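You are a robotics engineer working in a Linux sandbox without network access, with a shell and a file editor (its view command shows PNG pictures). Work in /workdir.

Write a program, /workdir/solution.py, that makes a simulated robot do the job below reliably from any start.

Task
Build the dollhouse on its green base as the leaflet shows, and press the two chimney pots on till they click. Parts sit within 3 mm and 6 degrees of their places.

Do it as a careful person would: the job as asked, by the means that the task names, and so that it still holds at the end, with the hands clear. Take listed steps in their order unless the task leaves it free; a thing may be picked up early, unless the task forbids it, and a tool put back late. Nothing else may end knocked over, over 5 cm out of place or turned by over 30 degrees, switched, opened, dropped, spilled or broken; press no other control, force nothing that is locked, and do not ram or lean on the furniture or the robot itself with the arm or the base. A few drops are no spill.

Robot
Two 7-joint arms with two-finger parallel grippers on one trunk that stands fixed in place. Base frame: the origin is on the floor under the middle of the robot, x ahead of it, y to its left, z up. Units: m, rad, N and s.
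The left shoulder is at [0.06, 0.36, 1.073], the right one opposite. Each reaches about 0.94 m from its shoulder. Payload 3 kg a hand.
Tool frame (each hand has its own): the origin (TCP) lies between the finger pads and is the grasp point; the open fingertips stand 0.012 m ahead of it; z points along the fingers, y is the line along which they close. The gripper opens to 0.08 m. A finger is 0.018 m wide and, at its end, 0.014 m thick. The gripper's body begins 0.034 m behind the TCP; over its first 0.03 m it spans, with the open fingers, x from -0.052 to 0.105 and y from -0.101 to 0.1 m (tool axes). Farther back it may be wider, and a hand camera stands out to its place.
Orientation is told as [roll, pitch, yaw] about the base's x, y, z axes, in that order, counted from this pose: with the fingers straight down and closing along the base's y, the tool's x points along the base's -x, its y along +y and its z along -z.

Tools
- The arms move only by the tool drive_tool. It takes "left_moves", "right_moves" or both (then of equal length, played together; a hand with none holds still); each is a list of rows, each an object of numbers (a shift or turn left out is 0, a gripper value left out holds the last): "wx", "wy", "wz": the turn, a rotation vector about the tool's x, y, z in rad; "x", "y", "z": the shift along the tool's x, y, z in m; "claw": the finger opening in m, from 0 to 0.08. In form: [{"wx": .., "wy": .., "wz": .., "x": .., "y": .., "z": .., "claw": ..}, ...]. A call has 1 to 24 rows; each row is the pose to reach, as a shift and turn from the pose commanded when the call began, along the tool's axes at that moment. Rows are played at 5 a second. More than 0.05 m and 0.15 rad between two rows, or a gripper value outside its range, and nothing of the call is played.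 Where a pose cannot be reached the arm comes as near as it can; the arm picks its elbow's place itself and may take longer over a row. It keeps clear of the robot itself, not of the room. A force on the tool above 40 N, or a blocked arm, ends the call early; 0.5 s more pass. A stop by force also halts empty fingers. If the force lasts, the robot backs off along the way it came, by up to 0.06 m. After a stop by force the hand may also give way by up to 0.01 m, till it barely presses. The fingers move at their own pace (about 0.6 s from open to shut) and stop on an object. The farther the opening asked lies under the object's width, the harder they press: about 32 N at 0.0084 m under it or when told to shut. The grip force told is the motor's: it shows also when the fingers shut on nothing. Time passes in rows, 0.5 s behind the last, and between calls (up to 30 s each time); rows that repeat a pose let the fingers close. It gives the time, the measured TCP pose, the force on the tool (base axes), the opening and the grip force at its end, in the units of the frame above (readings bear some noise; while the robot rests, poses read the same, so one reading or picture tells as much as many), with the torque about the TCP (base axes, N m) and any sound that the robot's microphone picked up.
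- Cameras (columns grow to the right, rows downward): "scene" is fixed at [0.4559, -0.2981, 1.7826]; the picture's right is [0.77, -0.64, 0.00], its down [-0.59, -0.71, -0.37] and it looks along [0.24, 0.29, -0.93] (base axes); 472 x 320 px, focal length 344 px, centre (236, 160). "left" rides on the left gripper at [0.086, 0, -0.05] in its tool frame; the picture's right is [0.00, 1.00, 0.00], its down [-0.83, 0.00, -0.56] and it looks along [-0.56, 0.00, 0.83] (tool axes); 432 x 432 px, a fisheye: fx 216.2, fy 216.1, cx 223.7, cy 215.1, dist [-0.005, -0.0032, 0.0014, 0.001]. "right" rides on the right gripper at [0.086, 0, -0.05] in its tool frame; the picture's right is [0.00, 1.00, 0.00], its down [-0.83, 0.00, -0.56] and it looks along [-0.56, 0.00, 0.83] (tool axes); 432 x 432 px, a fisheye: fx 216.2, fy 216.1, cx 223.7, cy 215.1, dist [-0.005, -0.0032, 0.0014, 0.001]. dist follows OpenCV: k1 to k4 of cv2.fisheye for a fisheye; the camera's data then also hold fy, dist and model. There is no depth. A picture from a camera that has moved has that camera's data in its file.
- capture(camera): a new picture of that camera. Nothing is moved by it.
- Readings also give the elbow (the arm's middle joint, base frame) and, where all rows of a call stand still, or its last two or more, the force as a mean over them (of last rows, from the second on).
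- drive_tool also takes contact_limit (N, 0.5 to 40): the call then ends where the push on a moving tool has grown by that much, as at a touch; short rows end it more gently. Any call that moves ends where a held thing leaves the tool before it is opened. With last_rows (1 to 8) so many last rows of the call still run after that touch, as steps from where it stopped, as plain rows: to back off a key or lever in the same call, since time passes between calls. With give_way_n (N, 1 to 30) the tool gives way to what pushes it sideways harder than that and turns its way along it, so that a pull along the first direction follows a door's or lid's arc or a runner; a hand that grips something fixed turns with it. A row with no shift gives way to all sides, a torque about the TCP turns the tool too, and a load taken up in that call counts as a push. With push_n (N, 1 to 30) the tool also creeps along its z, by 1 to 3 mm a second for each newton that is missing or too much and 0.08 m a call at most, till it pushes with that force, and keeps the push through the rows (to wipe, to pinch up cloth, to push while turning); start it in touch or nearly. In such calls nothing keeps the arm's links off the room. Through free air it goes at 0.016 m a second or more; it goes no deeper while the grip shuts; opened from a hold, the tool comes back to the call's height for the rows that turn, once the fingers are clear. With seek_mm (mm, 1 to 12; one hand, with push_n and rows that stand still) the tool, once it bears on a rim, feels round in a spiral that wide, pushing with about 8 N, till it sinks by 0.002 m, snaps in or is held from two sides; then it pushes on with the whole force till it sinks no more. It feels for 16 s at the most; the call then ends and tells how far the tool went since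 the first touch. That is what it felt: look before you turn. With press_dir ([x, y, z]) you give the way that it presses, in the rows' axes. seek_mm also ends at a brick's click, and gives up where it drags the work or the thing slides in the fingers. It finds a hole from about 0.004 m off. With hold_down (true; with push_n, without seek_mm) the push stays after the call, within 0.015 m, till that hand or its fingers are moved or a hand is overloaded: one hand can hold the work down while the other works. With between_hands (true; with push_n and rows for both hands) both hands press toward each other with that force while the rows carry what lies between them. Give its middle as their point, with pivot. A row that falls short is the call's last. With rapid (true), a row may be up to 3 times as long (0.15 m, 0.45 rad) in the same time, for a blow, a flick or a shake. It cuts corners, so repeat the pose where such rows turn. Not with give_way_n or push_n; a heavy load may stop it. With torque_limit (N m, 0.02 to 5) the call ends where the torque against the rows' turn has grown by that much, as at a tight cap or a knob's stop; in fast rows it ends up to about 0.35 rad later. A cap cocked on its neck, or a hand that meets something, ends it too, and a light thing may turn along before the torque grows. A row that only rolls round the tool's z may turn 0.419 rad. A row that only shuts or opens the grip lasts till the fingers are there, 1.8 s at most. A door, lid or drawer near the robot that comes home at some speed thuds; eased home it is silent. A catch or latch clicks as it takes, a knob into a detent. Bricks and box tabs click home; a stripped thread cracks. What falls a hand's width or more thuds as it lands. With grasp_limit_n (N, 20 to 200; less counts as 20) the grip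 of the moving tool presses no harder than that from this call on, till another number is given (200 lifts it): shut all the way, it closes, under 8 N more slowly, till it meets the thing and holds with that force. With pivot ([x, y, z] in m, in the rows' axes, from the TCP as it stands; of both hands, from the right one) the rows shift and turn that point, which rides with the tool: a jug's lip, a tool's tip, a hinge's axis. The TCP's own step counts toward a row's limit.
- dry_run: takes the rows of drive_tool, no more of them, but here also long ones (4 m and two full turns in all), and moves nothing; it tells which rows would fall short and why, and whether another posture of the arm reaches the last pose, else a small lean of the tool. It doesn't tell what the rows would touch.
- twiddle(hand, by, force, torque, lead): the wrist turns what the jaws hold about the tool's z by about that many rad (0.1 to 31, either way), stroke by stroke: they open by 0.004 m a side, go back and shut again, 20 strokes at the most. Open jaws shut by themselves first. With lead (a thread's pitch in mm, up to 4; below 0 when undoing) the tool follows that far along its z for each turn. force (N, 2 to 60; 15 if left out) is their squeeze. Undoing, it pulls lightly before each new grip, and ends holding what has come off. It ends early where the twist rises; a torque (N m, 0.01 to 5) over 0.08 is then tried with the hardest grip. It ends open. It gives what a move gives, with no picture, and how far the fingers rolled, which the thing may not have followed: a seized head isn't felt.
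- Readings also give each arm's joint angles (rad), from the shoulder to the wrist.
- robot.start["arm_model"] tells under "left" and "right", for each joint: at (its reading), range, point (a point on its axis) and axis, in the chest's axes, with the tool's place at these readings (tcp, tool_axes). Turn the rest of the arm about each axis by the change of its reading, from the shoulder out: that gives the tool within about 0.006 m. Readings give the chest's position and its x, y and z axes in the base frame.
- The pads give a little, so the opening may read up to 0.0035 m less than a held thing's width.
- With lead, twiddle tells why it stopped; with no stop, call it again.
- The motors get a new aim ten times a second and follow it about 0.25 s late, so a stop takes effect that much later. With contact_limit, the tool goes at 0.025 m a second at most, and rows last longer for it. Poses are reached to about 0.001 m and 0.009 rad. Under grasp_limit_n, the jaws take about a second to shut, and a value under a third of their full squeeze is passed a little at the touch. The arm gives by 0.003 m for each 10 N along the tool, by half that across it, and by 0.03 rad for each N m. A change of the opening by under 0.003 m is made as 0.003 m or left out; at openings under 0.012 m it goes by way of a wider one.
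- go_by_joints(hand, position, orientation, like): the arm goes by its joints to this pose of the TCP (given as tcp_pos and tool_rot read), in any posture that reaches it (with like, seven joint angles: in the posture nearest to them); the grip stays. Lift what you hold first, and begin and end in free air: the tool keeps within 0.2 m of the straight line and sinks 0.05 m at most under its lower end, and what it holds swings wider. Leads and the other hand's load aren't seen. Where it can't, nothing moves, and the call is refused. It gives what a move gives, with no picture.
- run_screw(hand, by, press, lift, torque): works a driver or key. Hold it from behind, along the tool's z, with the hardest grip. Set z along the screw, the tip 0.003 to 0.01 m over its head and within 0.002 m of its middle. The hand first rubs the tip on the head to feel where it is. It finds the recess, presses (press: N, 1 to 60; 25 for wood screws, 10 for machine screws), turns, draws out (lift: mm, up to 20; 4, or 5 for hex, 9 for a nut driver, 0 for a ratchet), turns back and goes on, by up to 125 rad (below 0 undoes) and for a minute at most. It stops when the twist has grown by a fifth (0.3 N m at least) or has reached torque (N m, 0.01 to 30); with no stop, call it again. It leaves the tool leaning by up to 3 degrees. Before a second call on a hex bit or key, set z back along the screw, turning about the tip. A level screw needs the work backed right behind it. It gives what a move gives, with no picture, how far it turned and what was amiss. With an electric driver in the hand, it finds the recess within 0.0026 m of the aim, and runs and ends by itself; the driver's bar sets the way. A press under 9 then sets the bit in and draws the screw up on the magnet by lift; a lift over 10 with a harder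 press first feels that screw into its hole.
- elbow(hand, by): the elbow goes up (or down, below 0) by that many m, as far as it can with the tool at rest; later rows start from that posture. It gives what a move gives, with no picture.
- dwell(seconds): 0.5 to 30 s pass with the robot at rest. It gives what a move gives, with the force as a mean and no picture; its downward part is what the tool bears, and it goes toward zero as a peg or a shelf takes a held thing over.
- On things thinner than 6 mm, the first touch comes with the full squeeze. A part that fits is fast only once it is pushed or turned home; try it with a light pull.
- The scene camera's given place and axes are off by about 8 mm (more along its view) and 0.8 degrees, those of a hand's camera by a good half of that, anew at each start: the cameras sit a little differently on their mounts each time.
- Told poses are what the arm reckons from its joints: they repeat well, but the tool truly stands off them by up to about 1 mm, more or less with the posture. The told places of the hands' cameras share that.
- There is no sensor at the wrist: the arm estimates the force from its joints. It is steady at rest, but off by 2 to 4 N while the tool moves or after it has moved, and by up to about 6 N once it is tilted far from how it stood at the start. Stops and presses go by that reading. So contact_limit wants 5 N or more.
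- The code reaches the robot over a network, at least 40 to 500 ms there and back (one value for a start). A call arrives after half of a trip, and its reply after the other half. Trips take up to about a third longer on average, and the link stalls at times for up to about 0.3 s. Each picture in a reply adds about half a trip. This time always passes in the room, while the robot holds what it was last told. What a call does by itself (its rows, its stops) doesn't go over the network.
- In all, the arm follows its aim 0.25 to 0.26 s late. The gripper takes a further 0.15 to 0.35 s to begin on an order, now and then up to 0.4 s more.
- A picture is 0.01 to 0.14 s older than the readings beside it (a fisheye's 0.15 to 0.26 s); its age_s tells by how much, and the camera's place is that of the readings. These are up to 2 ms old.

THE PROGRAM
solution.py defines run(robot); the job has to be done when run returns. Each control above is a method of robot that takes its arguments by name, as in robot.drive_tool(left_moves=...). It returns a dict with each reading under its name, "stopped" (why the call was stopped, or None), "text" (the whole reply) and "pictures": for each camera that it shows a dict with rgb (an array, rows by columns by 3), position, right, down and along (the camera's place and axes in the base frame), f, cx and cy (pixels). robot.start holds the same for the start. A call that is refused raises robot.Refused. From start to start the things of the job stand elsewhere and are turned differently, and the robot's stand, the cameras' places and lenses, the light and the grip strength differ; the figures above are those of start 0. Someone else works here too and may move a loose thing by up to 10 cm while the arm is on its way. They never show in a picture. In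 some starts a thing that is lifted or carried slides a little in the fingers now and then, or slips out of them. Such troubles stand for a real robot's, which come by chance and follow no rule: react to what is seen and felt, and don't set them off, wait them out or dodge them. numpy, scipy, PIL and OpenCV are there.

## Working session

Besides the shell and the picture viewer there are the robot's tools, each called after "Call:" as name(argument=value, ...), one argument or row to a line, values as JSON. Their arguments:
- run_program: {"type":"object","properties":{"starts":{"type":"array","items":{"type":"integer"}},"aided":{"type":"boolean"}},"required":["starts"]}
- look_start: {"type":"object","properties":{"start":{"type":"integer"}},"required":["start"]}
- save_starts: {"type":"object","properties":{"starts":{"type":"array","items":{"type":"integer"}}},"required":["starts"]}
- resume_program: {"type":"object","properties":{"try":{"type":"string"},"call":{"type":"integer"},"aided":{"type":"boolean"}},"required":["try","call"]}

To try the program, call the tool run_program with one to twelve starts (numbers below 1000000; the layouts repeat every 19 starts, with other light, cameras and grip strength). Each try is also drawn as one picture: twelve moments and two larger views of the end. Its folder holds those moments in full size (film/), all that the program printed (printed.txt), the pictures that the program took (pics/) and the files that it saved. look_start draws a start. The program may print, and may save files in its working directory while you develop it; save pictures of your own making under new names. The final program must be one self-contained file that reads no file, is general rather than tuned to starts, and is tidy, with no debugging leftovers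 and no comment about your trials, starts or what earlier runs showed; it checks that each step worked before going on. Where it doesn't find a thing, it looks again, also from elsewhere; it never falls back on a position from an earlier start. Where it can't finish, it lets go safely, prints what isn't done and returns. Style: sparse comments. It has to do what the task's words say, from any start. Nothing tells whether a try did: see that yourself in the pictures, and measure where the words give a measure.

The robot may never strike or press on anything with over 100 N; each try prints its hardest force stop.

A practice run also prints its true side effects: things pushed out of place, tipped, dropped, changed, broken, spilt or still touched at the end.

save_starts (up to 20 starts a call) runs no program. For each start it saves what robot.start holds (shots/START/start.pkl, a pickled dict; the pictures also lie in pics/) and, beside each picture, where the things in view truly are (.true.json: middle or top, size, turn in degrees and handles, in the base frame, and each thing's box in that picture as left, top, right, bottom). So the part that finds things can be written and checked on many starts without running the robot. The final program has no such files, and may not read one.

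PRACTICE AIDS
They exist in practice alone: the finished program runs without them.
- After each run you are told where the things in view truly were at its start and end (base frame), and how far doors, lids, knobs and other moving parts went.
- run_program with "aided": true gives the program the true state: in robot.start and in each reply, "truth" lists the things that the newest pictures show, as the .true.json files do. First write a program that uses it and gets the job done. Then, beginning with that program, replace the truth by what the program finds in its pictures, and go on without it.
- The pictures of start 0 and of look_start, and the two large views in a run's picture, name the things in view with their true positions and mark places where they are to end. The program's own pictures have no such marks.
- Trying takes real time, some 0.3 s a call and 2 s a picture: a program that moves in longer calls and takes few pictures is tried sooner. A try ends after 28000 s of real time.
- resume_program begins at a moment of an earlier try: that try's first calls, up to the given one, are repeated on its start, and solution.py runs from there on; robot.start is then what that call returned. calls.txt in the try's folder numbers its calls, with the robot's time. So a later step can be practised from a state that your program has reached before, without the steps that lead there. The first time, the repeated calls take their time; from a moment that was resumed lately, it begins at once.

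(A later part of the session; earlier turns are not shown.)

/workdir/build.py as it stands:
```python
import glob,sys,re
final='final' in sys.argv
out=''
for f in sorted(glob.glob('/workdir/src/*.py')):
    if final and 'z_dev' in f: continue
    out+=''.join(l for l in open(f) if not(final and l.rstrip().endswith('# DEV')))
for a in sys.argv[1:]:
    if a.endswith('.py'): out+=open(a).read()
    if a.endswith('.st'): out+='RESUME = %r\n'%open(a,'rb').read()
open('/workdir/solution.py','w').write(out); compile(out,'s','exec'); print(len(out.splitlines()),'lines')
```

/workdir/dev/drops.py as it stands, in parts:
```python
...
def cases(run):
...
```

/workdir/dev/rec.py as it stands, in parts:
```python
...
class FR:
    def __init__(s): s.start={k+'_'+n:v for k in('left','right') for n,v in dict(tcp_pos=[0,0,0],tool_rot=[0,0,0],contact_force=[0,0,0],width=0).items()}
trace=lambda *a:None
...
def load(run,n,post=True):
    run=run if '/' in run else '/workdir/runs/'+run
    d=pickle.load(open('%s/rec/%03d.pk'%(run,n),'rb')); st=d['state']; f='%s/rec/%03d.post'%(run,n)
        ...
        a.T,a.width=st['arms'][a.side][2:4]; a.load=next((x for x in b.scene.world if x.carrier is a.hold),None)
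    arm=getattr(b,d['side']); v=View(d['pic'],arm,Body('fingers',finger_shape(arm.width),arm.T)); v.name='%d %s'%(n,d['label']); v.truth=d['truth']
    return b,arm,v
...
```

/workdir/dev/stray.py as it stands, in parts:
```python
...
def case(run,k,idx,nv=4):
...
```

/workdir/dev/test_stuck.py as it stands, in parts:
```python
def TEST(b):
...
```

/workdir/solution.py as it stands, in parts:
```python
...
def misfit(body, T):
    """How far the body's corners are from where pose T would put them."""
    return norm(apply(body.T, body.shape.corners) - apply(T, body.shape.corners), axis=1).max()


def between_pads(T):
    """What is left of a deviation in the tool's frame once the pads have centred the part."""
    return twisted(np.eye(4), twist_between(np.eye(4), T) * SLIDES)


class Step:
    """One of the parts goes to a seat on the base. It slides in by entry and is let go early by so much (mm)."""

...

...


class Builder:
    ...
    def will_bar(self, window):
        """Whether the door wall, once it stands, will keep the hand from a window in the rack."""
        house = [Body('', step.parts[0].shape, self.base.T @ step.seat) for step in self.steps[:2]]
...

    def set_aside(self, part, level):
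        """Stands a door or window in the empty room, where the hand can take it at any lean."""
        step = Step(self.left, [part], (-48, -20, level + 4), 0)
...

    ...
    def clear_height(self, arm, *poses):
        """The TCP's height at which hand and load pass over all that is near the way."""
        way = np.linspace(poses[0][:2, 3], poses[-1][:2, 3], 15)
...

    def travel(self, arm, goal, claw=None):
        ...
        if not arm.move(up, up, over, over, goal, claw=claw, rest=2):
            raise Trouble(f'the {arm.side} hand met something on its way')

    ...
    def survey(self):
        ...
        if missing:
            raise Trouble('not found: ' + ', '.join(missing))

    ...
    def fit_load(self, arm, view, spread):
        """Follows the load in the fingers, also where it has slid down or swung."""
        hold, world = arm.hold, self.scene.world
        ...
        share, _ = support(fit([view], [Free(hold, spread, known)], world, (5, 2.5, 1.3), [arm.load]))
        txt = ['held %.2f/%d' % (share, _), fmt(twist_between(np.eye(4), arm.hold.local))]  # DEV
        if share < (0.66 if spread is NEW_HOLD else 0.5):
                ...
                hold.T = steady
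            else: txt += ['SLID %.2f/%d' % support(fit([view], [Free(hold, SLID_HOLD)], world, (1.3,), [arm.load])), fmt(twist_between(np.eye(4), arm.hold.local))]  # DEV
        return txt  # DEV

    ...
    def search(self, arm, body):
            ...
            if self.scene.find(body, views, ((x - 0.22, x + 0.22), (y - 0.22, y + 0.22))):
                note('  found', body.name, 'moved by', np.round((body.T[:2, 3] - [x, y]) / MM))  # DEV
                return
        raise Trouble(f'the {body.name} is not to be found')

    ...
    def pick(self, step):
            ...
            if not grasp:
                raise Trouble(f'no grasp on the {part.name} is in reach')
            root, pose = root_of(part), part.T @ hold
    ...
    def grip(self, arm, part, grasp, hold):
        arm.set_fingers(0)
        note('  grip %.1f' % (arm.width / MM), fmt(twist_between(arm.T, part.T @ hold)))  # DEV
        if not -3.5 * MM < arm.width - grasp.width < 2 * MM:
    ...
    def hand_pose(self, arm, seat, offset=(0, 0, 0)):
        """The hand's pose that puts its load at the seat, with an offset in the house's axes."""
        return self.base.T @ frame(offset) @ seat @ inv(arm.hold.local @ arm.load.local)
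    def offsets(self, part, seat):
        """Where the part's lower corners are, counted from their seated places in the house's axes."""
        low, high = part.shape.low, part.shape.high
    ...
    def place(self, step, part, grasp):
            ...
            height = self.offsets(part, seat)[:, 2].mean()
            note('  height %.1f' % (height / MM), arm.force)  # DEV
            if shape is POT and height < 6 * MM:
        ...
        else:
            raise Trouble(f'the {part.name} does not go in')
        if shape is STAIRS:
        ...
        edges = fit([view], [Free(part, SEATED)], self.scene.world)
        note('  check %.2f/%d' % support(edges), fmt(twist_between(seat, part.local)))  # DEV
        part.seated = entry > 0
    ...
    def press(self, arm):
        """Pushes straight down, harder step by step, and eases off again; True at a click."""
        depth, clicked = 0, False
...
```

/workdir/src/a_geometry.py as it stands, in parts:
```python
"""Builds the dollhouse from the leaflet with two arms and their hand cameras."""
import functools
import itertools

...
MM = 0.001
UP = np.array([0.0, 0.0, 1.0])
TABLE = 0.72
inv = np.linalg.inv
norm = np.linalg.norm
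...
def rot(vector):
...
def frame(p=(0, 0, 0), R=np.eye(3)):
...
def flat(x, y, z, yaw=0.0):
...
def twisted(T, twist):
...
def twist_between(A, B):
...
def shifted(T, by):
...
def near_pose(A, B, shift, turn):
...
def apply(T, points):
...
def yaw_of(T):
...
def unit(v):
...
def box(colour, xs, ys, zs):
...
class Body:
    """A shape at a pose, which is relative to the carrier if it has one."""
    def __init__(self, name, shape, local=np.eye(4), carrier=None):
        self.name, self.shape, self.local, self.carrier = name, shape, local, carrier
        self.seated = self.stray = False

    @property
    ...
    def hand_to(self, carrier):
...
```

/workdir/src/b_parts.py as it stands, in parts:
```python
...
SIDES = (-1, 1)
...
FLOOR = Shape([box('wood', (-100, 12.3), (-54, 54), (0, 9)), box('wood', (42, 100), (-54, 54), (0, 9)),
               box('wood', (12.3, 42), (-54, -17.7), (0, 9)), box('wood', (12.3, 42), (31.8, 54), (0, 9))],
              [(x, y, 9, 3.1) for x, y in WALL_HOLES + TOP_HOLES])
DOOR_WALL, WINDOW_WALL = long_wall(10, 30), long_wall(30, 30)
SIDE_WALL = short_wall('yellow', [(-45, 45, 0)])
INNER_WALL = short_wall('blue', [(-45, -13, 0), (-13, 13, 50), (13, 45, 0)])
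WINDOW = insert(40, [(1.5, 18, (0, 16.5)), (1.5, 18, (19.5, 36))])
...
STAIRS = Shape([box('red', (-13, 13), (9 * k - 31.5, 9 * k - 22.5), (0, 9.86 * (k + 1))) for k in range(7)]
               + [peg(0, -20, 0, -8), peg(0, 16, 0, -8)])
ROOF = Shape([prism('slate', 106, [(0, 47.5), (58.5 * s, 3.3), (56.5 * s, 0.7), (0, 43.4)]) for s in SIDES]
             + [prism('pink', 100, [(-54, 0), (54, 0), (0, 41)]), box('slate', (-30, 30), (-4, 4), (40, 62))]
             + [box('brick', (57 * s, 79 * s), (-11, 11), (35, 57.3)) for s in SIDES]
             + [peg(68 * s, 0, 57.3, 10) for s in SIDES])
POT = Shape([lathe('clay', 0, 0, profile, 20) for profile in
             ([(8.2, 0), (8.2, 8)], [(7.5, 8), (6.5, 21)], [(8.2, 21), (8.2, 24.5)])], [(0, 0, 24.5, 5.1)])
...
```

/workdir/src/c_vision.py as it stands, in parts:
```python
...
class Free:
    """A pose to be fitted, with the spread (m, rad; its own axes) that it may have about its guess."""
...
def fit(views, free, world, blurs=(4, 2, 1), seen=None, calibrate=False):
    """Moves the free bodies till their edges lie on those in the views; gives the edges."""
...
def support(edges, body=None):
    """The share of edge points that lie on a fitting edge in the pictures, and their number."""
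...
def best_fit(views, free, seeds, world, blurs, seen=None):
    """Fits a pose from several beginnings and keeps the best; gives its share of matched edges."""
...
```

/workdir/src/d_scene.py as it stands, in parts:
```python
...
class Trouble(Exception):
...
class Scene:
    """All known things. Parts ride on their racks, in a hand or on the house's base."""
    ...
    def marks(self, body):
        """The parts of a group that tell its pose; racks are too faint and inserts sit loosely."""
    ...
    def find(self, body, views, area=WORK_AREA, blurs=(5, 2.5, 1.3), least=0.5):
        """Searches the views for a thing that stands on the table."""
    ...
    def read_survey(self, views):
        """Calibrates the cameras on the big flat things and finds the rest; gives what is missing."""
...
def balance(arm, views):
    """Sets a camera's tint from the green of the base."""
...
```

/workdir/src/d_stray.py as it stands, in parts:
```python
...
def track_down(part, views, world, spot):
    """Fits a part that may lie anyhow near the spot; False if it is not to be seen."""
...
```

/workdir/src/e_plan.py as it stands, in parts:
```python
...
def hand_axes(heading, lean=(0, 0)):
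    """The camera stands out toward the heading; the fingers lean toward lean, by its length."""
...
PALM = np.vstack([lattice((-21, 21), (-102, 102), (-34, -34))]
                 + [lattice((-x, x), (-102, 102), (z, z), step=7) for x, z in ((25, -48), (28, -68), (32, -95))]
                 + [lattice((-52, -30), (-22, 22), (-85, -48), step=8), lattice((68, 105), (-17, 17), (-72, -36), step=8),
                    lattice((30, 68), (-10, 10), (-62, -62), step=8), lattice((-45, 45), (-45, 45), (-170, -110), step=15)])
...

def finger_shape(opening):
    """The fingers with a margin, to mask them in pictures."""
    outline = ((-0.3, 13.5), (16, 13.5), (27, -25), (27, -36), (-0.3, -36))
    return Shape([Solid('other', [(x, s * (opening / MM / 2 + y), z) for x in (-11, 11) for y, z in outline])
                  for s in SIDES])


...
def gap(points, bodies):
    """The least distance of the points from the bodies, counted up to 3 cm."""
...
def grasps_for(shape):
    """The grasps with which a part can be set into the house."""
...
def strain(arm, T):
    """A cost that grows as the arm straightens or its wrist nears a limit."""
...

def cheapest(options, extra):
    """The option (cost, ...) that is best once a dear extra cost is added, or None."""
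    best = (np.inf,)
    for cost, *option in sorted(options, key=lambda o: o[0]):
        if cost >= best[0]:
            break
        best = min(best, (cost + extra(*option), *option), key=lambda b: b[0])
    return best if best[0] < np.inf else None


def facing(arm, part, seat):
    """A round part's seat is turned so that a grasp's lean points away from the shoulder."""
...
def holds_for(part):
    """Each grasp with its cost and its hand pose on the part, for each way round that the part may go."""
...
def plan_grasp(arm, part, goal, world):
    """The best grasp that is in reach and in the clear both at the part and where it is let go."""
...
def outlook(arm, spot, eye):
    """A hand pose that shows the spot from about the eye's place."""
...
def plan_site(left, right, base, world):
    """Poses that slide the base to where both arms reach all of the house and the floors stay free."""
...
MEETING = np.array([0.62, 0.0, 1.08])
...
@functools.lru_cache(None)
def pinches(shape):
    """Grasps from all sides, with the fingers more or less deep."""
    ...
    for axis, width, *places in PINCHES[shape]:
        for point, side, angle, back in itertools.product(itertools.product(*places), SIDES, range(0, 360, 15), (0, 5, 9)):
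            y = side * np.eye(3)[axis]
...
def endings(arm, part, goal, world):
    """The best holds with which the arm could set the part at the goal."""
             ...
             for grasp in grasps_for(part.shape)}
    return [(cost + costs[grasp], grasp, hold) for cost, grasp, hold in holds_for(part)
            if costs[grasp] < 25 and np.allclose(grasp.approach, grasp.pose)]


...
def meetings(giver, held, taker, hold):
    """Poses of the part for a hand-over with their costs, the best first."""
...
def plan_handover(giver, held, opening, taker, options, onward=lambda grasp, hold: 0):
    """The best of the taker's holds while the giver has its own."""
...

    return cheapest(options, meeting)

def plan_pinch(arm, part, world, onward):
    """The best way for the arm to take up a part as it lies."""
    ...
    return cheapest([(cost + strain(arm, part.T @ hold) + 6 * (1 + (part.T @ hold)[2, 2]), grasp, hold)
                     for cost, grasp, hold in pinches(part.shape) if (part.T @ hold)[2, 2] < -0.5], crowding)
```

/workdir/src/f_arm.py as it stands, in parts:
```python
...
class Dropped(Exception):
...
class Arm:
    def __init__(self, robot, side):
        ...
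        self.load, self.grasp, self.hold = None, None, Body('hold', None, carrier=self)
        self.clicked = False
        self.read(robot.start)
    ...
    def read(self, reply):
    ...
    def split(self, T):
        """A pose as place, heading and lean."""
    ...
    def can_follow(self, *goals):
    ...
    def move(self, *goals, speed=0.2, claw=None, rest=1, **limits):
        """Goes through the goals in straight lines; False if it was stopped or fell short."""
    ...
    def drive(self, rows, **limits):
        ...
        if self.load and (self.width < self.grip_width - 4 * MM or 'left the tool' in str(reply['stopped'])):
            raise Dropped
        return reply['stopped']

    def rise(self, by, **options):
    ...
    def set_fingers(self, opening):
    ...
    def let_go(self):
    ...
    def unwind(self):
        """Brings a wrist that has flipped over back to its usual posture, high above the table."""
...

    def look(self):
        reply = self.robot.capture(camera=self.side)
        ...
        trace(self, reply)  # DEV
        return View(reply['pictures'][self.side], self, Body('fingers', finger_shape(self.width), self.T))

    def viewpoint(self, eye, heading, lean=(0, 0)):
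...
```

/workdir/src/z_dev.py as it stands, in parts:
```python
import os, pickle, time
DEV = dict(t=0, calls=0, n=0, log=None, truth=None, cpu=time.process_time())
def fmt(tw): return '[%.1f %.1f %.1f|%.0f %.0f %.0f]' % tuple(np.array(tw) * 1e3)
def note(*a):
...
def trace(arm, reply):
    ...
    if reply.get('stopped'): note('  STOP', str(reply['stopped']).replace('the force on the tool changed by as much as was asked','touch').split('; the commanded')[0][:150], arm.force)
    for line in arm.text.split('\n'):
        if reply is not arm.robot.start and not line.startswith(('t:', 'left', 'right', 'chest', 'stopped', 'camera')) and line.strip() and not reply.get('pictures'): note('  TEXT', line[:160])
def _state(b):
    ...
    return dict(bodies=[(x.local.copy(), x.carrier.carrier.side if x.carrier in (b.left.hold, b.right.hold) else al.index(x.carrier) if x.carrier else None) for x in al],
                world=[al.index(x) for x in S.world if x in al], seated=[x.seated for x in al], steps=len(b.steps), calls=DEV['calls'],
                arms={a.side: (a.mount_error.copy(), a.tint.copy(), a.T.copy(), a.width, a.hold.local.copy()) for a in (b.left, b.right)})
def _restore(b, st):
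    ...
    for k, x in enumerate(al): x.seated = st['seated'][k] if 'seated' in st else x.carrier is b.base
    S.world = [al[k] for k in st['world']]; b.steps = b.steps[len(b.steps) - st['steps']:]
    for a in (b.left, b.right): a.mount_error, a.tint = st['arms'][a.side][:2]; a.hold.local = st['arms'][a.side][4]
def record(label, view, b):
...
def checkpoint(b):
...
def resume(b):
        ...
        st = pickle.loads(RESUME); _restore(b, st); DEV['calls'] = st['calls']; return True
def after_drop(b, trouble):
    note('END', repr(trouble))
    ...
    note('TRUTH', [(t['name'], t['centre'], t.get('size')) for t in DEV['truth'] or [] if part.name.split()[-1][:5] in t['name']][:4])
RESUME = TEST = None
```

```bash
cd /workdir; python - <<'E'
def sub(p,*pairs):
    s=open(p).read()
    for a,b in zip(pairs[::2],pairs[1::2]):
        assert s.count(a)==1,(p,a,s.count(a)); s=s.replace(a,b)
    open(p,'w').write(s)
sub('src/f_arm.py','self.clicked = False','self.clicked = self.short = False',"Body('fingers', finger_shape(self.width), self.T))","self.body())",
'    def look(self):','''    def body(self):
        return Body('hand', hand_shape(self.width), self.T)

    def look(self):''')
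sub('src/e_plan.py','''def finger_shape(opening):
    """The fingers with a margin, to mask them in pictures."""''','''def hand_shape(opening):
    """The fingers with a margin and the palm, to mask them in pictures."""''',
"                  for s in SIDES])\n","                  for s in SIDES] + [box('other', (-21, 21), (-102, 102), (-120, -34))])\n",
'''def cheapest(options, extra):
    """The option (cost, ...) that is best once a dear extra cost is added, or None."""
    best = (np.inf,)
    for cost, *option in sorted(options, key=lambda o: o[0]):
        if cost >= best[0]:
            break
        best = min(best, (cost + extra(*option), *option), key=lambda b: b[0])
    return best if best[0] < np.inf else None
''','''Plan = collections.namedtuple('Plan', 'cost grasp hold')
NO_PLAN = Plan(np.inf, None, None)


def cheapest(plans, extra, enough=1000):
    """The plan that is best once an extra cost is added, which is slow to reckon."""
    found = [NO_PLAN]
    for cost, grasp, hold in sorted(plans, key=lambda p: p[0]):
        if cost >= min(p.cost for p in found) or len(found) > enough:
            break
        cost += extra(grasp, hold)
        found += [Plan(cost, grasp, hold)] * bool(cost < np.inf)
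    return min(found, key=lambda p: p.cost)
''',
'def pinches(shape):','def pinches(shape, step, depths):',
'range(0, 360, 15), (0, 5, 9)):','range(0, 360, step), depths):',
'''    return [(cost + costs[grasp], grasp, hold) for cost, grasp, hold in holds_for(part)
            if costs[grasp] < 25 and np.allclose(grasp.approach, grasp.pose)]
''','''    plans = [(cost + costs[grasp], grasp, hold) for cost, grasp, hold in holds_for(part)
             if costs[grasp] < 25 and np.allclose(grasp.approach, grasp.pose)]
    return sorted(plans, key=lambda p: p[0])[:400 if part.shape is POT else 30]
''',
'    return cheapest(options, meeting)','    return cheapest(options, meeting, 4)',
'in pinches(part.shape) if (part.T @ hold)[2, 2] < -0.5], crowding)','in pinches(part.shape, 15, (0, 5, 9)) if (part.T @ hold)[2, 2] < -0.5], crowding, 25)')
sub('src/a_geometry.py','import functools\n','import collections\nimport functools\n','        self.seated = self.stray = False\n','        self.seated, self.stray, self.rest = False, False, None\n')
sub('dev/rec.py',"Body('fingers',finger_shape(arm.width),arm.T)","arm.body()","width=0).items()}","width=0,**{'joint angles':[0]*7}).items()}")
E
cat > src/g_task.py <<'E'
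# ---------------------------------------------------------------- building

SURVEY = [((0.60, 0.41), np.pi, 0), ((0.60, 0.25), np.pi, 0), ((0.58, 0.06), np.pi - 0.3, 0), ((0.70, 0.18), np.pi / 2, 0),
          ((0.74, 0.03), -0.3, 0.36), ((0.79, 0.23), 0, 0.4), ((0.80, 0.41), 0, 0.4)]
AROUND = [((0.05, 0), (0, 0.11), (-0.12, 0), (0, -0.11)), ((0.1, -0.16), (-0.1, -0.16), (-0.1, 0.16), (0.1, 0.16))]
SETTLED = (0.006, 0.006, 0.0007, 0.003, 0.003, 0.05)
SEATED = (0.002, 0.002, 0.002, 0.02, 0.02, 0.02)
SLIDES = np.array([1, 0, 1, 0, 1, 0])
NEW_HOLD, KNOWN_HOLD = (0.0015, 0.0005, 0.001, 0.004, 0.012, 0.005), (0.0004, 0.0005, 0.0003, 0.004, 0.002, 0.005)
SLID_HOLD = (0.006, 0.0005, 0.006, 0.004, 0.2, 0.005)
PROBES = 1.4 * MM * np.array([(0, 0), (0, 0), (0, 1), (0, -1), (1, 0), (-1, 0), (0, 2), (0, -2),
                              (1, 1), (-1, -1), (1, -1), (-1, 1), (2, 0), (-2, 0)])


def mm(x, y, z):
    return frame(np.array([x, y, z]) * MM)


def root_of(body):
    return root_of(body.carrier) if body.carrier else body


def middle_of(body):
    return apply(body.T, body.shape.middle)


def levelled(body):
    return flat(*body.T[:2, 3], body.level, yaw_of(body.T))


def misfit(body, T):
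    """How far the body's corners are from where pose T would put them."""
    return norm(apply(body.T, body.shape.corners) - apply(T, body.shape.corners), axis=1).max()


def between_pads(T):
    """What is left of a deviation in the tool's frame once the pads have centred the part."""
    return twisted(np.eye(4), twist_between(np.eye(4), T) * SLIDES)


def backed(T, by):
    return T @ frame((0, 0, -by))


class Step:
    """One of the parts goes to a seat on the base. It slides in by entry and is let go early by so much (mm)."""

    def __init__(self, arm, parts, seat, entry=8, early=0):
        self.arm, self.parts, self.seat = arm, parts, mm(*seat)
        self.entry, self.early = entry * MM, early * MM

    def free_parts(self):
        free = [part for part in self.parts if not part.seated]
        return [part for part in free if part.stray] or free


class Builder:
    def __init__(self, robot):
        self.robot = robot
        self.left, self.right = self.arms = left, right = Arm(robot, 'left'), Arm(robot, 'right')
        self.scene = scene = Scene()
        self.base = scene.base
        near, middle, far = ([window] for window in scene.windows)
        ground = [Step(left, [scene.door_wall], (0, 46, 18)), Step(left, [scene.door], (-48, 46, 28), 64, 17),
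                  Step(left, near, (48, 46, 48), 44, 17)]
        upper = [Step(left, [scene.window_wall], (0, 46, 97)), Step(left, far, (-48, 46, 127), 44, 17),
                 Step(left, middle, (48, 46, 127), 44, 17)]
        self.steps = [Step(right, [scene.stairs], (27, -2, 18))]
        for z, back in ((18, ground), (97, upper)):
            self.steps += back + [Step(left, scene.side_walls, (x, -4, z)) for x in (91, -91)]
            self.steps += [Step(left, scene.inner_walls, (0, -4, z)), Step(right, scene.floors, (0, 0, z + 70), 7)]
        self.steps += [Step(right, [scene.roof], (0, -4, 176))] + [Step(right, scene.pots, (x, -4, 233.3), 10) for x in (-68, 68)]

    def other(self, arm):
        return self.left if arm is self.right else self.right

    def build(self):
        if resume(self): self.survey = lambda: None  # DEV
        self.survey()
        while self.steps:
            checkpoint(self)  # DEV
            step = self.steps[0]
            if step.parts[0].shape is DOOR_WALL and self.will_bar(self.scene.windows[0]):
                self.set_aside(self.scene.windows[0], 18)
            if step.early and not step.parts[0].stray and self.choose(step)[2] is NO_PLAN:
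                self.set_aside(step.parts[0], 18 if step.seat[2, 3] < 0.097 else 97)
            self.carry_out(step)
            self.steps.pop(0)
        for arm in self.arms:
            self.park(arm)

    def carry_out(self, step):
        for _ in range(8):
            try:
                arm = self.fetch(step)
                if arm and self.place(step, arm):
                    return
            except Dropped as drop:
                self.recover(*drop.args)
        raise Trouble(f'the {step.parts[0].name} could not be set')

    def will_bar(self, window):
        """Whether the door wall, once it stands, will keep the hand from a window in the rack."""
        house = [Body('', step.parts[0].shape, self.base.T @ step.seat) for step in self.steps[:2]]
        return min(gap(apply(window.T @ grasp.pose, PALM), house) for grasp in grasps_for(WINDOW)[4:9]) < 6 * MM

    def set_aside(self, part, level):
        """Stands a door or window in the empty room, where the hand can take it at any lean."""
        self.carry_out(Step(self.left, [part], (-48, -20, level + 4), 0))

    def give_up(self):
        """Sets down what the hands hold, where it was taken from if they can, and clears them."""
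        for arm in self.arms:
            with contextlib.suppress(Trouble, Dropped, self.robot.Refused):
                if arm.load:
                    goal = arm.load.rest @ inv(arm.load.T) @ arm.T
                    if goal[2, 2] > -0.4 or strain(arm, goal) == np.inf:
                        goal = frame((0.64, 0.1 * arm.sign, TABLE), arm.T[:3, :3])
                    self.travel(arm, shifted(goal, (self.clear_height(arm, goal) - goal[2, 3]) * UP))
                    arm.move(shifted(goal, -0.02 * UP), speed=0.025, contact_limit=8)
                    arm.let_go()
                arm.load = None
                arm.rise(0.05, speed=0.05)
                self.park(arm)

    # ---- getting about

    def clear_height(self, arm, *poses):
        """The TCP's height at which hand and load pass over all that is near the way."""
        way = np.linspace(poses[0][:2, 3], poses[-1][:2, 3], 15)
        top, below = TABLE + 0.09, max(0.016, *(-(PALM @ T[2, :3]).min() for T in poses))
        for body in self.scene.world:
            corners = apply(body.T, body.shape.corners)
            if body is arm.load:
                below = max(below, *(T[2, 3] - apply(T @ inv(arm.T), corners)[:, 2].min() for T in poses))
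            elif norm(way - corners[:, :2].mean(0), axis=1).min() < body.shape.radius + 0.14:
                top = max(top, corners[:, 2].max())
        return top + below + (0.035 if arm.load else 0.018)

    def travel(self, arm, goal, claw=None):
        for _ in range(3):
            height = self.clear_height(arm, arm.T, goal)
            up, over = (shifted(T, max(height - T[2, 3], 0) * UP) for T in (arm.T, goal))
            arrived = arm.move(up, up, over, over, goal, claw=claw, rest=2)
            if not arrived and not arm.short:
                raise Trouble(f'the {arm.side} hand met something on its way')
            if arrived and abs(arm.joints[4]) < 2.4:
                return
            arm.unwind()
        raise Trouble(f'the {arm.side} hand cannot reach its place')

    def park(self, arm):
        goal = frame((0.62 if arm.load else 0.48, 0.40 * arm.sign, 1.0), hand_axes(0.6 * arm.sign))
        if norm(arm.T[:3, 3] - goal[:3, 3]) > 0.02:
            self.travel(arm, goal)

    # ---- looking

    def survey(self):
        views = []
        for aside in ((0, 0, 0), (0.02, 0.07, -0.04)):
            for arm in self.arms:
                self.park(self.other(arm)) if views else None
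                for (x, y), heading, lean in SURVEY:
                    heading, eye = heading * arm.sign, np.add((x, y, 1.03), aside) * [1, arm.sign, 1]
                    self.travel(arm, arm.viewpoint(eye, heading, lean * np.array([np.cos(heading), np.sin(heading)])), 0.08)
                    views.append(arm.look())
                    record('survey', views[-1], self)  # DEV
                balance(arm, [view for view in views if view.arm is arm])
            missing = self.scene.read_survey(views)
            if not missing:
                return
        raise Trouble('not found: ' + ', '.join(missing))

    def observe(self, arm, body, hold=KNOWN_HOLD):
        """Fits a thing, and the hand's load, to a new picture; gives the view if the thing is still there."""
        view, before, world = arm.look(), body.T, self.scene.world + [self.other(arm).body()]
        record('pre ' + body.name, view, self)  # DEV
        free = Free(body, SEATED) if body.stray else Free(body, SETTLED, levelled(body))
        share, _ = support(fit([view], [free], world, (5, 2.5, 1.3), self.scene.marks(body)))
        there = share > 0.42 and misfit(body, before) < 6 * MM
        DEV['txt'] = ['see', body.name, '%.2f/%d' % (share, _), fmt(twist_between(before, body.T))]  # DEV
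        if not there:
            body.T = before
        if arm.load:
            self.fit_load(arm, view, hold)
        record('post', view, self)  # DEV
        note(*DEV['txt'])  # DEV
        return view if there else None

    def fit_load(self, arm, view, spread):
        """Follows the load in the fingers, also where it has slid down or swung."""
        hold, world = arm.hold, self.scene.world
        known = arm.T @ between_pads(hold.local)
        share, _ = support(fit([view], [Free(hold, spread, known)], world, (5, 2.5, 1.3), [arm.load]))
        DEV['txt'] += ['held %.2f/%d' % (share, _), fmt(twist_between(np.eye(4), arm.hold.local))]  # DEV
        if share < (0.66 if spread is NEW_HOLD else 0.5):
            steady = hold.T
            seeds = [shifted(known, -down * UP) @ frame(R=rot((0, swing, 0)))
                     for down in np.arange(0, 0.026, 0.006) for swing in (0, -0.25, 0.25, -0.5, 0.5)]
            if best_fit([view], Free(hold, SLID_HOLD), seeds, world, (8, 4, 2, 1.3), [arm.load]) < share + 0.11:
                hold.T = steady
            else: DEV['txt'] += ['SLID %.2f/%d' % support(fit([view], [Free(hold, SLID_HOLD)], world, (1.3,), [arm.load])), fmt(twist_between(np.eye(4), arm.hold.local))]  # DEV

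    def look_around(self, spot, offsets):
        """Pictures of a spot from above, set off along and across the nearer free arm."""
        arm = min(self.arms, key=lambda a: norm(spot - a.shoulder) + bool(a.load))
        self.park(self.other(arm))
        out, views = unit((spot - arm.shoulder) * [1, 1, 0]), []
        for along, across in offsets:
            goal = outlook(arm, spot, spot + along * out + across * np.cross(UP, out) + 0.22 * UP)
            self.travel(arm, shifted(goal, max(self.clear_height(arm, goal) - goal[2, 3], 0) * UP), 0.08)
            views.append(arm.look())
            record('around', views[-1], self)  # DEV
        return views

    def search(self, body, spot):
        """Looks for a thing that has been moved or has fallen."""
        (x, y, _), views = spot, []
        is_part = any(body in step.parts for step in self.steps)
        for offsets in AROUND:
            views += self.look_around(spot, offsets)
            if not (body.stray or body.carrier) and self.scene.find(body, views, ((x - 0.22, x + 0.22), (y - 0.22, y + 0.22)), least=0.55):
                note('  found', body.name, 'moved by', np.round((body.T[:2, 3] - [x, y]) / MM))  # DEV
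                return
            if is_part and track_down(body, views, self.scene.world, spot[:2]):
                body.hand_to(None)
                body.stray = True
                return
        raise Trouble(f'the {body.name} is not to be found')

    def recover(self, arm):
        part, arm.load = arm.load, None
        note('DROP', (self.scene.loose + self.scene.riders).index(part), part.name, 'hand', arm.T[:3, 3].round(3), 'rest', apply(part.rest, part.shape.middle).round(3))  # DEV
        fall = middle_of(part)
        below = [apply(b.T, b.shape.corners)[:, 2].max() for b in self.scene.world
                 if b is not part and norm(middle_of(b)[:2] - fall[:2]) < b.shape.radius]
        part.carrier, part.local, part.stray = None, part.rest, True
        arm.rise(0.04, speed=0.05)
        self.search(part, np.r_[fall[:2], max([TABLE + 0.03] + below)])

    # ---- picking

    def goal_of(self, step):
        return shifted(self.base.T @ step.seat, step.early * UP)

    def choose(self, step):
        """The arm and the part to go on with, and a grasp that serves from there to the seat."""
        options = []
        for k, part in enumerate(step.free_parts()):
            for arm in self.arms if part.stray else [step.arm]:
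                plan = plan_grasp(arm, part, self.goal_of(step), self.scene.world)
                order = 100 * part.T[0, 3] if part.shape is FLOOR else 3 * k
                options.append((plan.cost + order + 5 * (arm is not step.arm), arm, part, plan))
        return min(options, key=lambda o: o[0])[1:]

    def fetch(self, step):
        """Gets a part into a hand that can set it; gives that arm, or None after a miss."""
        arm, part, plan = self.choose(step)
        if plan is not NO_PLAN:
            return arm if self.pick(arm, part, plan) else None
        ends = {arm: endings(arm, part, self.goal_of(step), self.scene.world) for arm in self.arms}

        def last_handover(giver, grasp, hold):
            return plan_handover(giver, hold, grasp.opening, self.other(giver), ends[self.other(giver)])

        plans = {arm: plan_pinch(arm, part, self.scene.world, lambda *held: min(last_handover(arm, *held).cost, 25))
                 for arm in self.arms}
        arm = min(plans, key=lambda arm: plans[arm].cost)
        if plans[arm] is NO_PLAN:
            raise Trouble(f'no grasp on the {part.name} is in reach')
        if not self.pick(arm, part, plans[arm]):
            return None
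        for _ in range(3):
            taker, held = self.other(arm), inv(part.T) @ arm.T
            last = plan = last_handover(arm, arm.grasp, held)
            if last is NO_PLAN:
                plan = plan_handover(arm, held, arm.grasp.opening, taker, pinches(part.shape, 30, (0,)),
                                     lambda *held: last_handover(taker, *held).cost)
            if plan is NO_PLAN:
                break
            self.hand_over(arm, taker, plan)
            if plan is last:
                return taker
            arm = taker
        raise Trouble(f'the {part.name} cannot be turned upright')

    def pick(self, arm, part, plan):
        self.park(self.other(arm))
        root, pose = root_of(part), part.T @ plan.hold
        note('==', part.name, arm.side, 'lean %.0f cost %.1f' % (np.degrees(np.arccos(-pose[2, 2])), plan.cost))  # DEV
        self.travel(arm, shifted(pose, np.clip(self.clear_height(arm, pose) - pose[2, 3], 0.05, 0.11) * UP), plan.grasp.opening)
        if not self.observe(arm, root):
            self.search(root, middle_of(root))
            return False
        pose = part.T @ plan.hold
        arm.move(shifted(pose, (arm.T[2, 3] - pose[2, 3] - 0.01) * UP), rest=0)
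        arm.move(pose, speed=0.025, contact_limit=8)
        there = self.observe(arm, root) or part.stray
        if there and near_pose(arm.T, pose, 4 * MM, 0.05) and self.grip(arm, part, plan):
            part.rest = part.T
            if arm.rise(0.025, speed=0.03, rest=0):
                return True
            arm.move(pose, speed=0.025, contact_limit=8)
            arm.let_go()
            part.hand_to(None)
            part.stray = True
        note('  MISS', bool(there), fmt(twist_between(pose, arm.T)))  # DEV
        arm.set_fingers(plan.grasp.opening)
        arm.rise(0.06, speed=0.05)
        lost = part if there or part.stray else root
        self.search(lost, middle_of(lost))
        return False

    def grip(self, arm, part, plan):
        """Shuts the fingers; if they feel the part's width, the part rides with the hand from then on."""
        arm.set_fingers(0)
        note('  grip %.1f' % (arm.width / MM), fmt(twist_between(arm.T, part.T @ plan.hold)))  # DEV
        if not -3.5 * MM < arm.width - plan.grasp.width < 2 * MM:
            return False
        arm.hold.local = between_pads(inv(arm.T) @ part.T @ plan.hold)
        part.carrier, part.local = arm.hold, inv(plan.grasp.pose)
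        arm.load, arm.grasp, arm.grip_width = part, plan.grasp, arm.width
        return True

    def hand_over(self, giver, taker, plan):
        part, held = giver.load, inv(giver.load.T) @ giver.T
        note('  HANDOVER to', taker.side, 'cost %.1f' % plan.cost, plan.hold[:3, 3].round(3), plan.hold[:3, 2].round(2))  # DEV

        def way_in(arm, pose):
            return shifted(pose, (0, 0.25 * arm.sign, 0.04)), backed(pose, 0.11), backed(pose, 0.06)

        self.travel(giver, frame(MEETING, hand_axes(giver.split(giver.T)[3])))
        for cost, T in meetings(giver, held, taker, plan.hold)[:12]:
            if cost < np.inf and giver.can_follow(T @ held) and taker.can_follow(*way_in(taker, T @ plan.hold), T @ plan.hold):
                break
        else:
            raise Trouble(f'the hands cannot meet over the {part.name}')
        self.travel(giver, T @ held)
        view = giver.look()
        record('giver', view, self)  # DEV
        self.fit_load(giver, view, NEW_HOLD)
        note(*DEV['txt'][-4:])  # DEV
        taker.move(*way_in(taker, part.T @ plan.hold), claw=plan.grasp.opening, speed=0.15, rest=2)
        for _ in range(3):
            self.observe(taker, part)
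            taker.move(backed(part.T @ plan.hold, 0.04), part.T @ plan.hold, speed=0.025, contact_limit=8)
            self.observe(taker, part)
            if near_pose(taker.T, part.T @ plan.hold, 5 * MM, 0.1) and self.grip(taker, part, plan):
                giver.let_go()
                giver.move(*way_in(giver, giver.T)[::-1], speed=0.1)
                self.park(giver)
                return
            taker.set_fingers(plan.grasp.opening)
            taker.move(backed(taker.T, 0.05), speed=0.05, rest=2)
        taker.move(*way_in(taker, taker.T)[::-1], speed=0.1)
        self.park(taker)
        raise Trouble(f'the {part.name} could not be handed over')

    # ---- placing

    def hand_pose(self, arm, seat, offset=(0, 0, 0)):
        """The hand's pose that puts its load at the seat, with an offset in the house's axes."""
        return self.base.T @ frame(offset) @ seat @ inv(arm.hold.local @ arm.load.local)

    def offsets(self, part, seat):
        """Where the part's lower corners are, counted from their seated places in the house's axes."""
        low, high = part.shape.low, part.shape.high
        corners = [(x, y, low[2]) for x in (low[0], high[0]) for y in (low[1], high[1])]
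        return apply(inv(self.base.T) @ part.T, corners) - apply(seat, corners)

    def place(self, step, arm):
        """Sets the load in its seat and lets go; False if it has not stayed there."""
        part = arm.load
        seat = inv(self.base.T) @ facing(arm, part.shape, self.base.T @ step.seat)
        self.bring(step, arm, seat)
        self.insert(step, arm, seat)
        if part.shape is STAIRS:
            self.slide_base(arm)
        arm.let_go()
        part.carrier, part.local, part.stray = self.base, seat, False
        arm.rise(0.05, speed=0.05, rest=2)
        if not self.sits(step, arm, part, seat):
            part.hand_to(None)
            part.stray = True
            return not step.entry
        part.seated = step.entry > 0
        part.local = seat if part.seated else flat(*part.local[:2, 3], seat[2, 3], yaw_of(part.local))
        return True

    def bring(self, step, arm, seat):
        """Brings the load to just above its seat, after a look at both from higher up."""
        shape = arm.load.shape
        aside = np.array([0, -3 * MM * (shape in (SIDE_WALL, INNER_WALL)), 0])
        for _ in range(4):
            goal = self.hand_pose(arm, seat)
            above = max(self.clear_height(arm, goal) - goal[2, 3], step.entry + 0.025)
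            vantage = 0.07 * (UP - np.r_[unit(arm.grasp.pose[:2, 0]), 0]) if shape in (FLOOR, ROOF) else above * UP
            self.travel(arm, self.hand_pose(arm, seat, vantage))
            if not self.observe(arm, self.base, NEW_HOLD):
                self.search(self.base, middle_of(self.base))
                self.park(self.other(arm))
                continue
            arm.move(self.hand_pose(arm, seat, aside + (above - 0.008) * UP), speed=0.1)
            if arm.move(self.hand_pose(arm, seat, aside + (step.entry + 9 * MM) * UP), speed=0.025, contact_limit=8):
                return
            note('  TOUCH on the way down')  # DEV
        raise Trouble(f'the way down is barred for the {arm.load.name}')

    def insert(self, step, arm, seat):
        part = arm.load
        for k, probe in enumerate(PROBES):
            probe = np.r_[probe, 0]
            self.align(arm, seat, probe + (step.entry + 3 * MM) * UP, NEW_HOLD if k else KNOWN_HOLD)
            arm.clicked = False
            arm.move(self.hand_pose(arm, seat, probe + (step.early - 1 * MM) * UP), speed=0.01, contact_limit=8)
            height = self.offsets(part, seat)[:, 2].mean() - step.early
            note('  height %.1f' % (height / MM), arm.force)  # DEV
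            if part.shape is POT:
                if height < 7 * MM and self.press(arm, 32):
                    return
            elif height < 5 * MM:
                if height > 2.2 * MM:
                    self.press(arm, 14)
                return
            arm.move(self.hand_pose(arm, seat, probe + (step.entry + 6 * MM) * UP), speed=0.03)
        raise Trouble(f'the {part.name} does not go in')

    def align(self, arm, seat, offset, hold):
        for _ in range(4):
            goal = self.hand_pose(arm, seat, offset)
            arm.move(shifted(goal, 6 * MM * UP), goal, speed=0.03, rest=2)
            self.observe(arm, self.base, hold)
            note('  off', fmt(twist_between(self.base.T @ seat, arm.load.T)))  # DEV
            if norm((self.offsets(arm.load, seat) - offset)[:, :2], axis=1).max() < 0.7 * MM:
                return
            hold = KNOWN_HOLD

    def press(self, arm, force):
        """Pushes straight down, harder step by step, and eases off again; True at a click."""
        depth = 0
        while not arm.clicked and arm.force[2] < force and depth < 0.03:
            arm.rise(-3 * MM, speed=0.01)
            depth += 3 * MM
            note('  press', arm.clicked, arm.force)  # DEV
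        if depth > 3 * MM:
            arm.rise(depth - 3 * MM, speed=0.03)
        return arm.clicked

    def slide_base(self, arm):
        """Draws the base by the staircase to where both arms can work on all of the house."""
        hold = inv(self.base.T) @ arm.T
        path = plan_site(self.left, self.right, self.base, [b for b in self.scene.world if b is not arm.load])
        arm.move(*[T @ hold for T in path[2:-1:2] + path[-2:]], speed=0.03)
        note('  slide', len(path), fmt(twist_between(self.base.T, path[-1])), arm.force)  # DEV
        self.base.T = arm.T @ inv(hold)

    def sits(self, step, arm, part, seat):
        """Looks whether a part that was let go is in its seat, and taps it home if it stands proud."""
        world, middle = self.scene.world, frame(part.shape.middle)

        def is_home():
            return near_pose(part.local @ middle, seat @ middle, 2.7 * MM, 0.08)

        view = self.observe(arm, self.base)
        share, _ = support(fit([view], [Free(part, SEATED)], world)) if view else (0, 0)
        note('  check %.2f' % share, fmt(twist_between(seat, part.local)))  # DEV
        if share > 0.5 and is_home():
            return True
        for _ in range(3):
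            part.local = seat
            views = self.look_around(middle_of(part), AROUND[0])
            fit(views, [Free(self.base, SETTLED, levelled(self.base))], world, seen=self.scene.marks(self.base))
            share, _ = support(fit(views, [Free(part, SEATED)], world))
            if not (share > 0.6 and is_home() or track_down(part, views, world, middle_of(part)[:2])):
                raise Trouble(f'the {part.name} is not to be seen in its place')
            off = twist_between(seat @ middle, part.local @ middle)
            note('  RECHECK %.2f' % share, fmt(off))  # DEV
            if is_home() or norm(off[:2]) > 4 * MM or norm(off[3:]) > 0.2 or not step.entry:
                return is_home()
            pose = part.T @ arm.grasp.pose
            self.park(self.other(arm))
            self.travel(arm, shifted(pose, 0.05 * UP), 0)
            arm.move(shifted(pose, -off[2] * UP), speed=0.02, contact_limit=15)
            arm.rise(0.04, speed=0.05)
        return False


def run(robot):
    builder = Builder(robot)
    if TEST: return TEST(builder)  # DEV
    try:
        builder.build()
        print('The dollhouse is built and both pots have clicked.')
    except (Trouble, Dropped, robot.Refused) as trouble:
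        note('END', repr(trouble))  # DEV
        builder.give_up()
        print(f'Stopped: {trouble}. Not done:', ', '.join(step.parts[0].name for step in builder.steps))
E
python - <<'E'
def sub(p,*pairs):
    s=open(p).read()
    for a,b in zip(pairs[::2],pairs[1::2]):
        assert s.count(a)==1,(p,a,s.count(a)); s=s.replace(a,b)
    open(p,'w').write(s)
sub('src/a_geometry.py','import functools\n','import contextlib\nimport functools\n')
sub('src/f_arm.py','raise Dropped\n','raise Dropped(self)\n')
s=open('src/z_dev.py').read(); s=s[:s.index('def after_drop')]+'RESUME = TEST = None\n'; open('src/z_dev.py','w').write(s)
sub('src/z_dev.py',"cpu=time.process_time())","cpu=time.process_time(), txt=[])",
"    for line in arm.text.split('\\n'):","    if not reply.get('pictures'):\n        for l in arm.text.split('\\n'):\n            if 'out of reach' in l: note('  SHORT', l.replace('out of reach, approached as far as the arm can', '')[:170])\n        if abs(arm.joints[4]) > 1.6 and abs(arm.joints[4] - DEV.get('j5', 0)) > 0.2: note('  JOINTS', arm.side, arm.joints); DEV['j5'] = arm.joints[4]\n    for line in arm.text.split('\\n'):",
"seated=[x.seated for x in al],","seated=[x.seated for x in al], stray=[x.stray for x in al],",
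"    S.world = [al[k]","    for k, x in enumerate(al): x.stray = st['stray'][k] if 'stray' in st else False\n    S.world = [al[k]")
E
cat > dev/plan_t.py <<'E'
from stray import *
def dry(b,step,part):
    t=time.time(); arm,p,plan=b.choose(step)
    if plan is not NO_PLAN: return 'direct %s %.1f'%(arm.side,plan.cost)
    W=b.scene.world; ends={a:endings(a,part,b.goal_of(step),W) for a in b.arms}
    def lh(g,grasp,hold): return plan_handover(g,hold,grasp.opening,b.other(g),ends[b.other(g)])
    plans={a:plan_pinch(a,part,W,lambda *h:min(lh(a,*h).cost,25)) for a in b.arms}; arm=min(plans,key=lambda a:plans[a].cost); plan=plans[arm]
    if plan is NO_PLAN: return 'NO PINCH %.0fs'%(time.time()-t)
    d=lambda p:'%.1f w%.0f %s'%(p.cost,p.grasp.width*1e3,(p.hold[:3,3]*1e3).round())
    o='ends %d/%d pinch %s %s'%(len(ends[b.left]),len(ends[b.right]),arm.side,d(plan))
    last=lh(arm,plan.grasp,plan.hold)
    if last is NO_PLAN:
        tk=b.other(arm); mid=plan_handover(arm,plan.hold,plan.grasp.opening,tk,pinches(part.shape,30,(0,)),lambda *h:lh(tk,*h).cost)
        if mid is NO_PLAN: return o+' NO MID %.0fs'%(time.time()-t)
        o+=' > '+d(mid); last=lh(tk,mid.grasp,mid.hold)
    return o+' > '+d(last)+' %.0fs'%(time.time()-t)
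def prepare(b,part):
    k=next(k for k,s in enumerate(b.steps) if part in s.parts); S=b.scene
    if k: b.base.T=plan_site(b.left,b.right,b.base,[x for x in S.world if x is not part])[-1]
    for s in b.steps[:k]:
        p=[x for x in s.parts if not x.seated and x is not part][0]; p.carrier,p.local,p.seated=b.base,s.seat,True
        if p not in S.world: S.world.append(p)
    b.steps=b.steps[k:]; return b.steps[0]
if __name__=='__main__':
    for a in sys.argv[1:]:
        run,_,which=a.partition(':')
        for j,(k,idx,name,h) in enumerate(cases(run)):
            if which and str(j) not in which: continue
            b,arm,views,part=case(run,k,idx); W=[x for x in b.scene.world if x is not part]
            ok=track_down(part,views,W,middle_of(part)[:2]); b.scene.world=W+[part]; part.stray=True
            print(run[-3:],j,name,ok,part.T[2,:3].round(2),dry(b,prepare(b,part),part),flush=True)
E
python build.py; python dev/plan_t.py 020_start302:0134 020_start305:04 020_start300:2 020_start303:4
```

```text
1684 lines
302 0 staircase True [0.93 0.   0.37] ends 30/30 pinch right 29.0 w63 [4. 0. 6.] NO MID 5s
302 1 chimney pot True [-0.    1.    0.08] ends 400/400 pinch right 12.7 w16 [0. 9. 2.] > 8.0 w16 [ 0.  0. 26.] 23s
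302 3 side wall True [-0.    0.11  0.99] direct left 0.7
302 4 door wall True [-0.  0.  1.] direct left 1.7
305 0 staircase True [-0.98 -0.01 -0.21] ends 30/30 pinch right 26.3 w39 [ 0. -7. 20.] > 8.2 w63 [0. 0. 3.] > 0.8 w26 [ 0. 19. 50.] 6s
305 4 door wall True [-0.    0.86  0.51] ends 6/6 pinch left 26.3 w59 [ 0.  0. 46.] > 1.8 w8 [-20.   0.   8.] > 0.5 w59 [ 0.  2. 60.] 3s
300 2 door True [-0.01  1.   -0.01] ends 30/12 pinch left 19.4 w44 [0. 9. 3.] > 9.6 w44 [ 0.  0. 59.] 3s
303 4 door wall True [-0.    0.21  0.98] direct left 3.9
```

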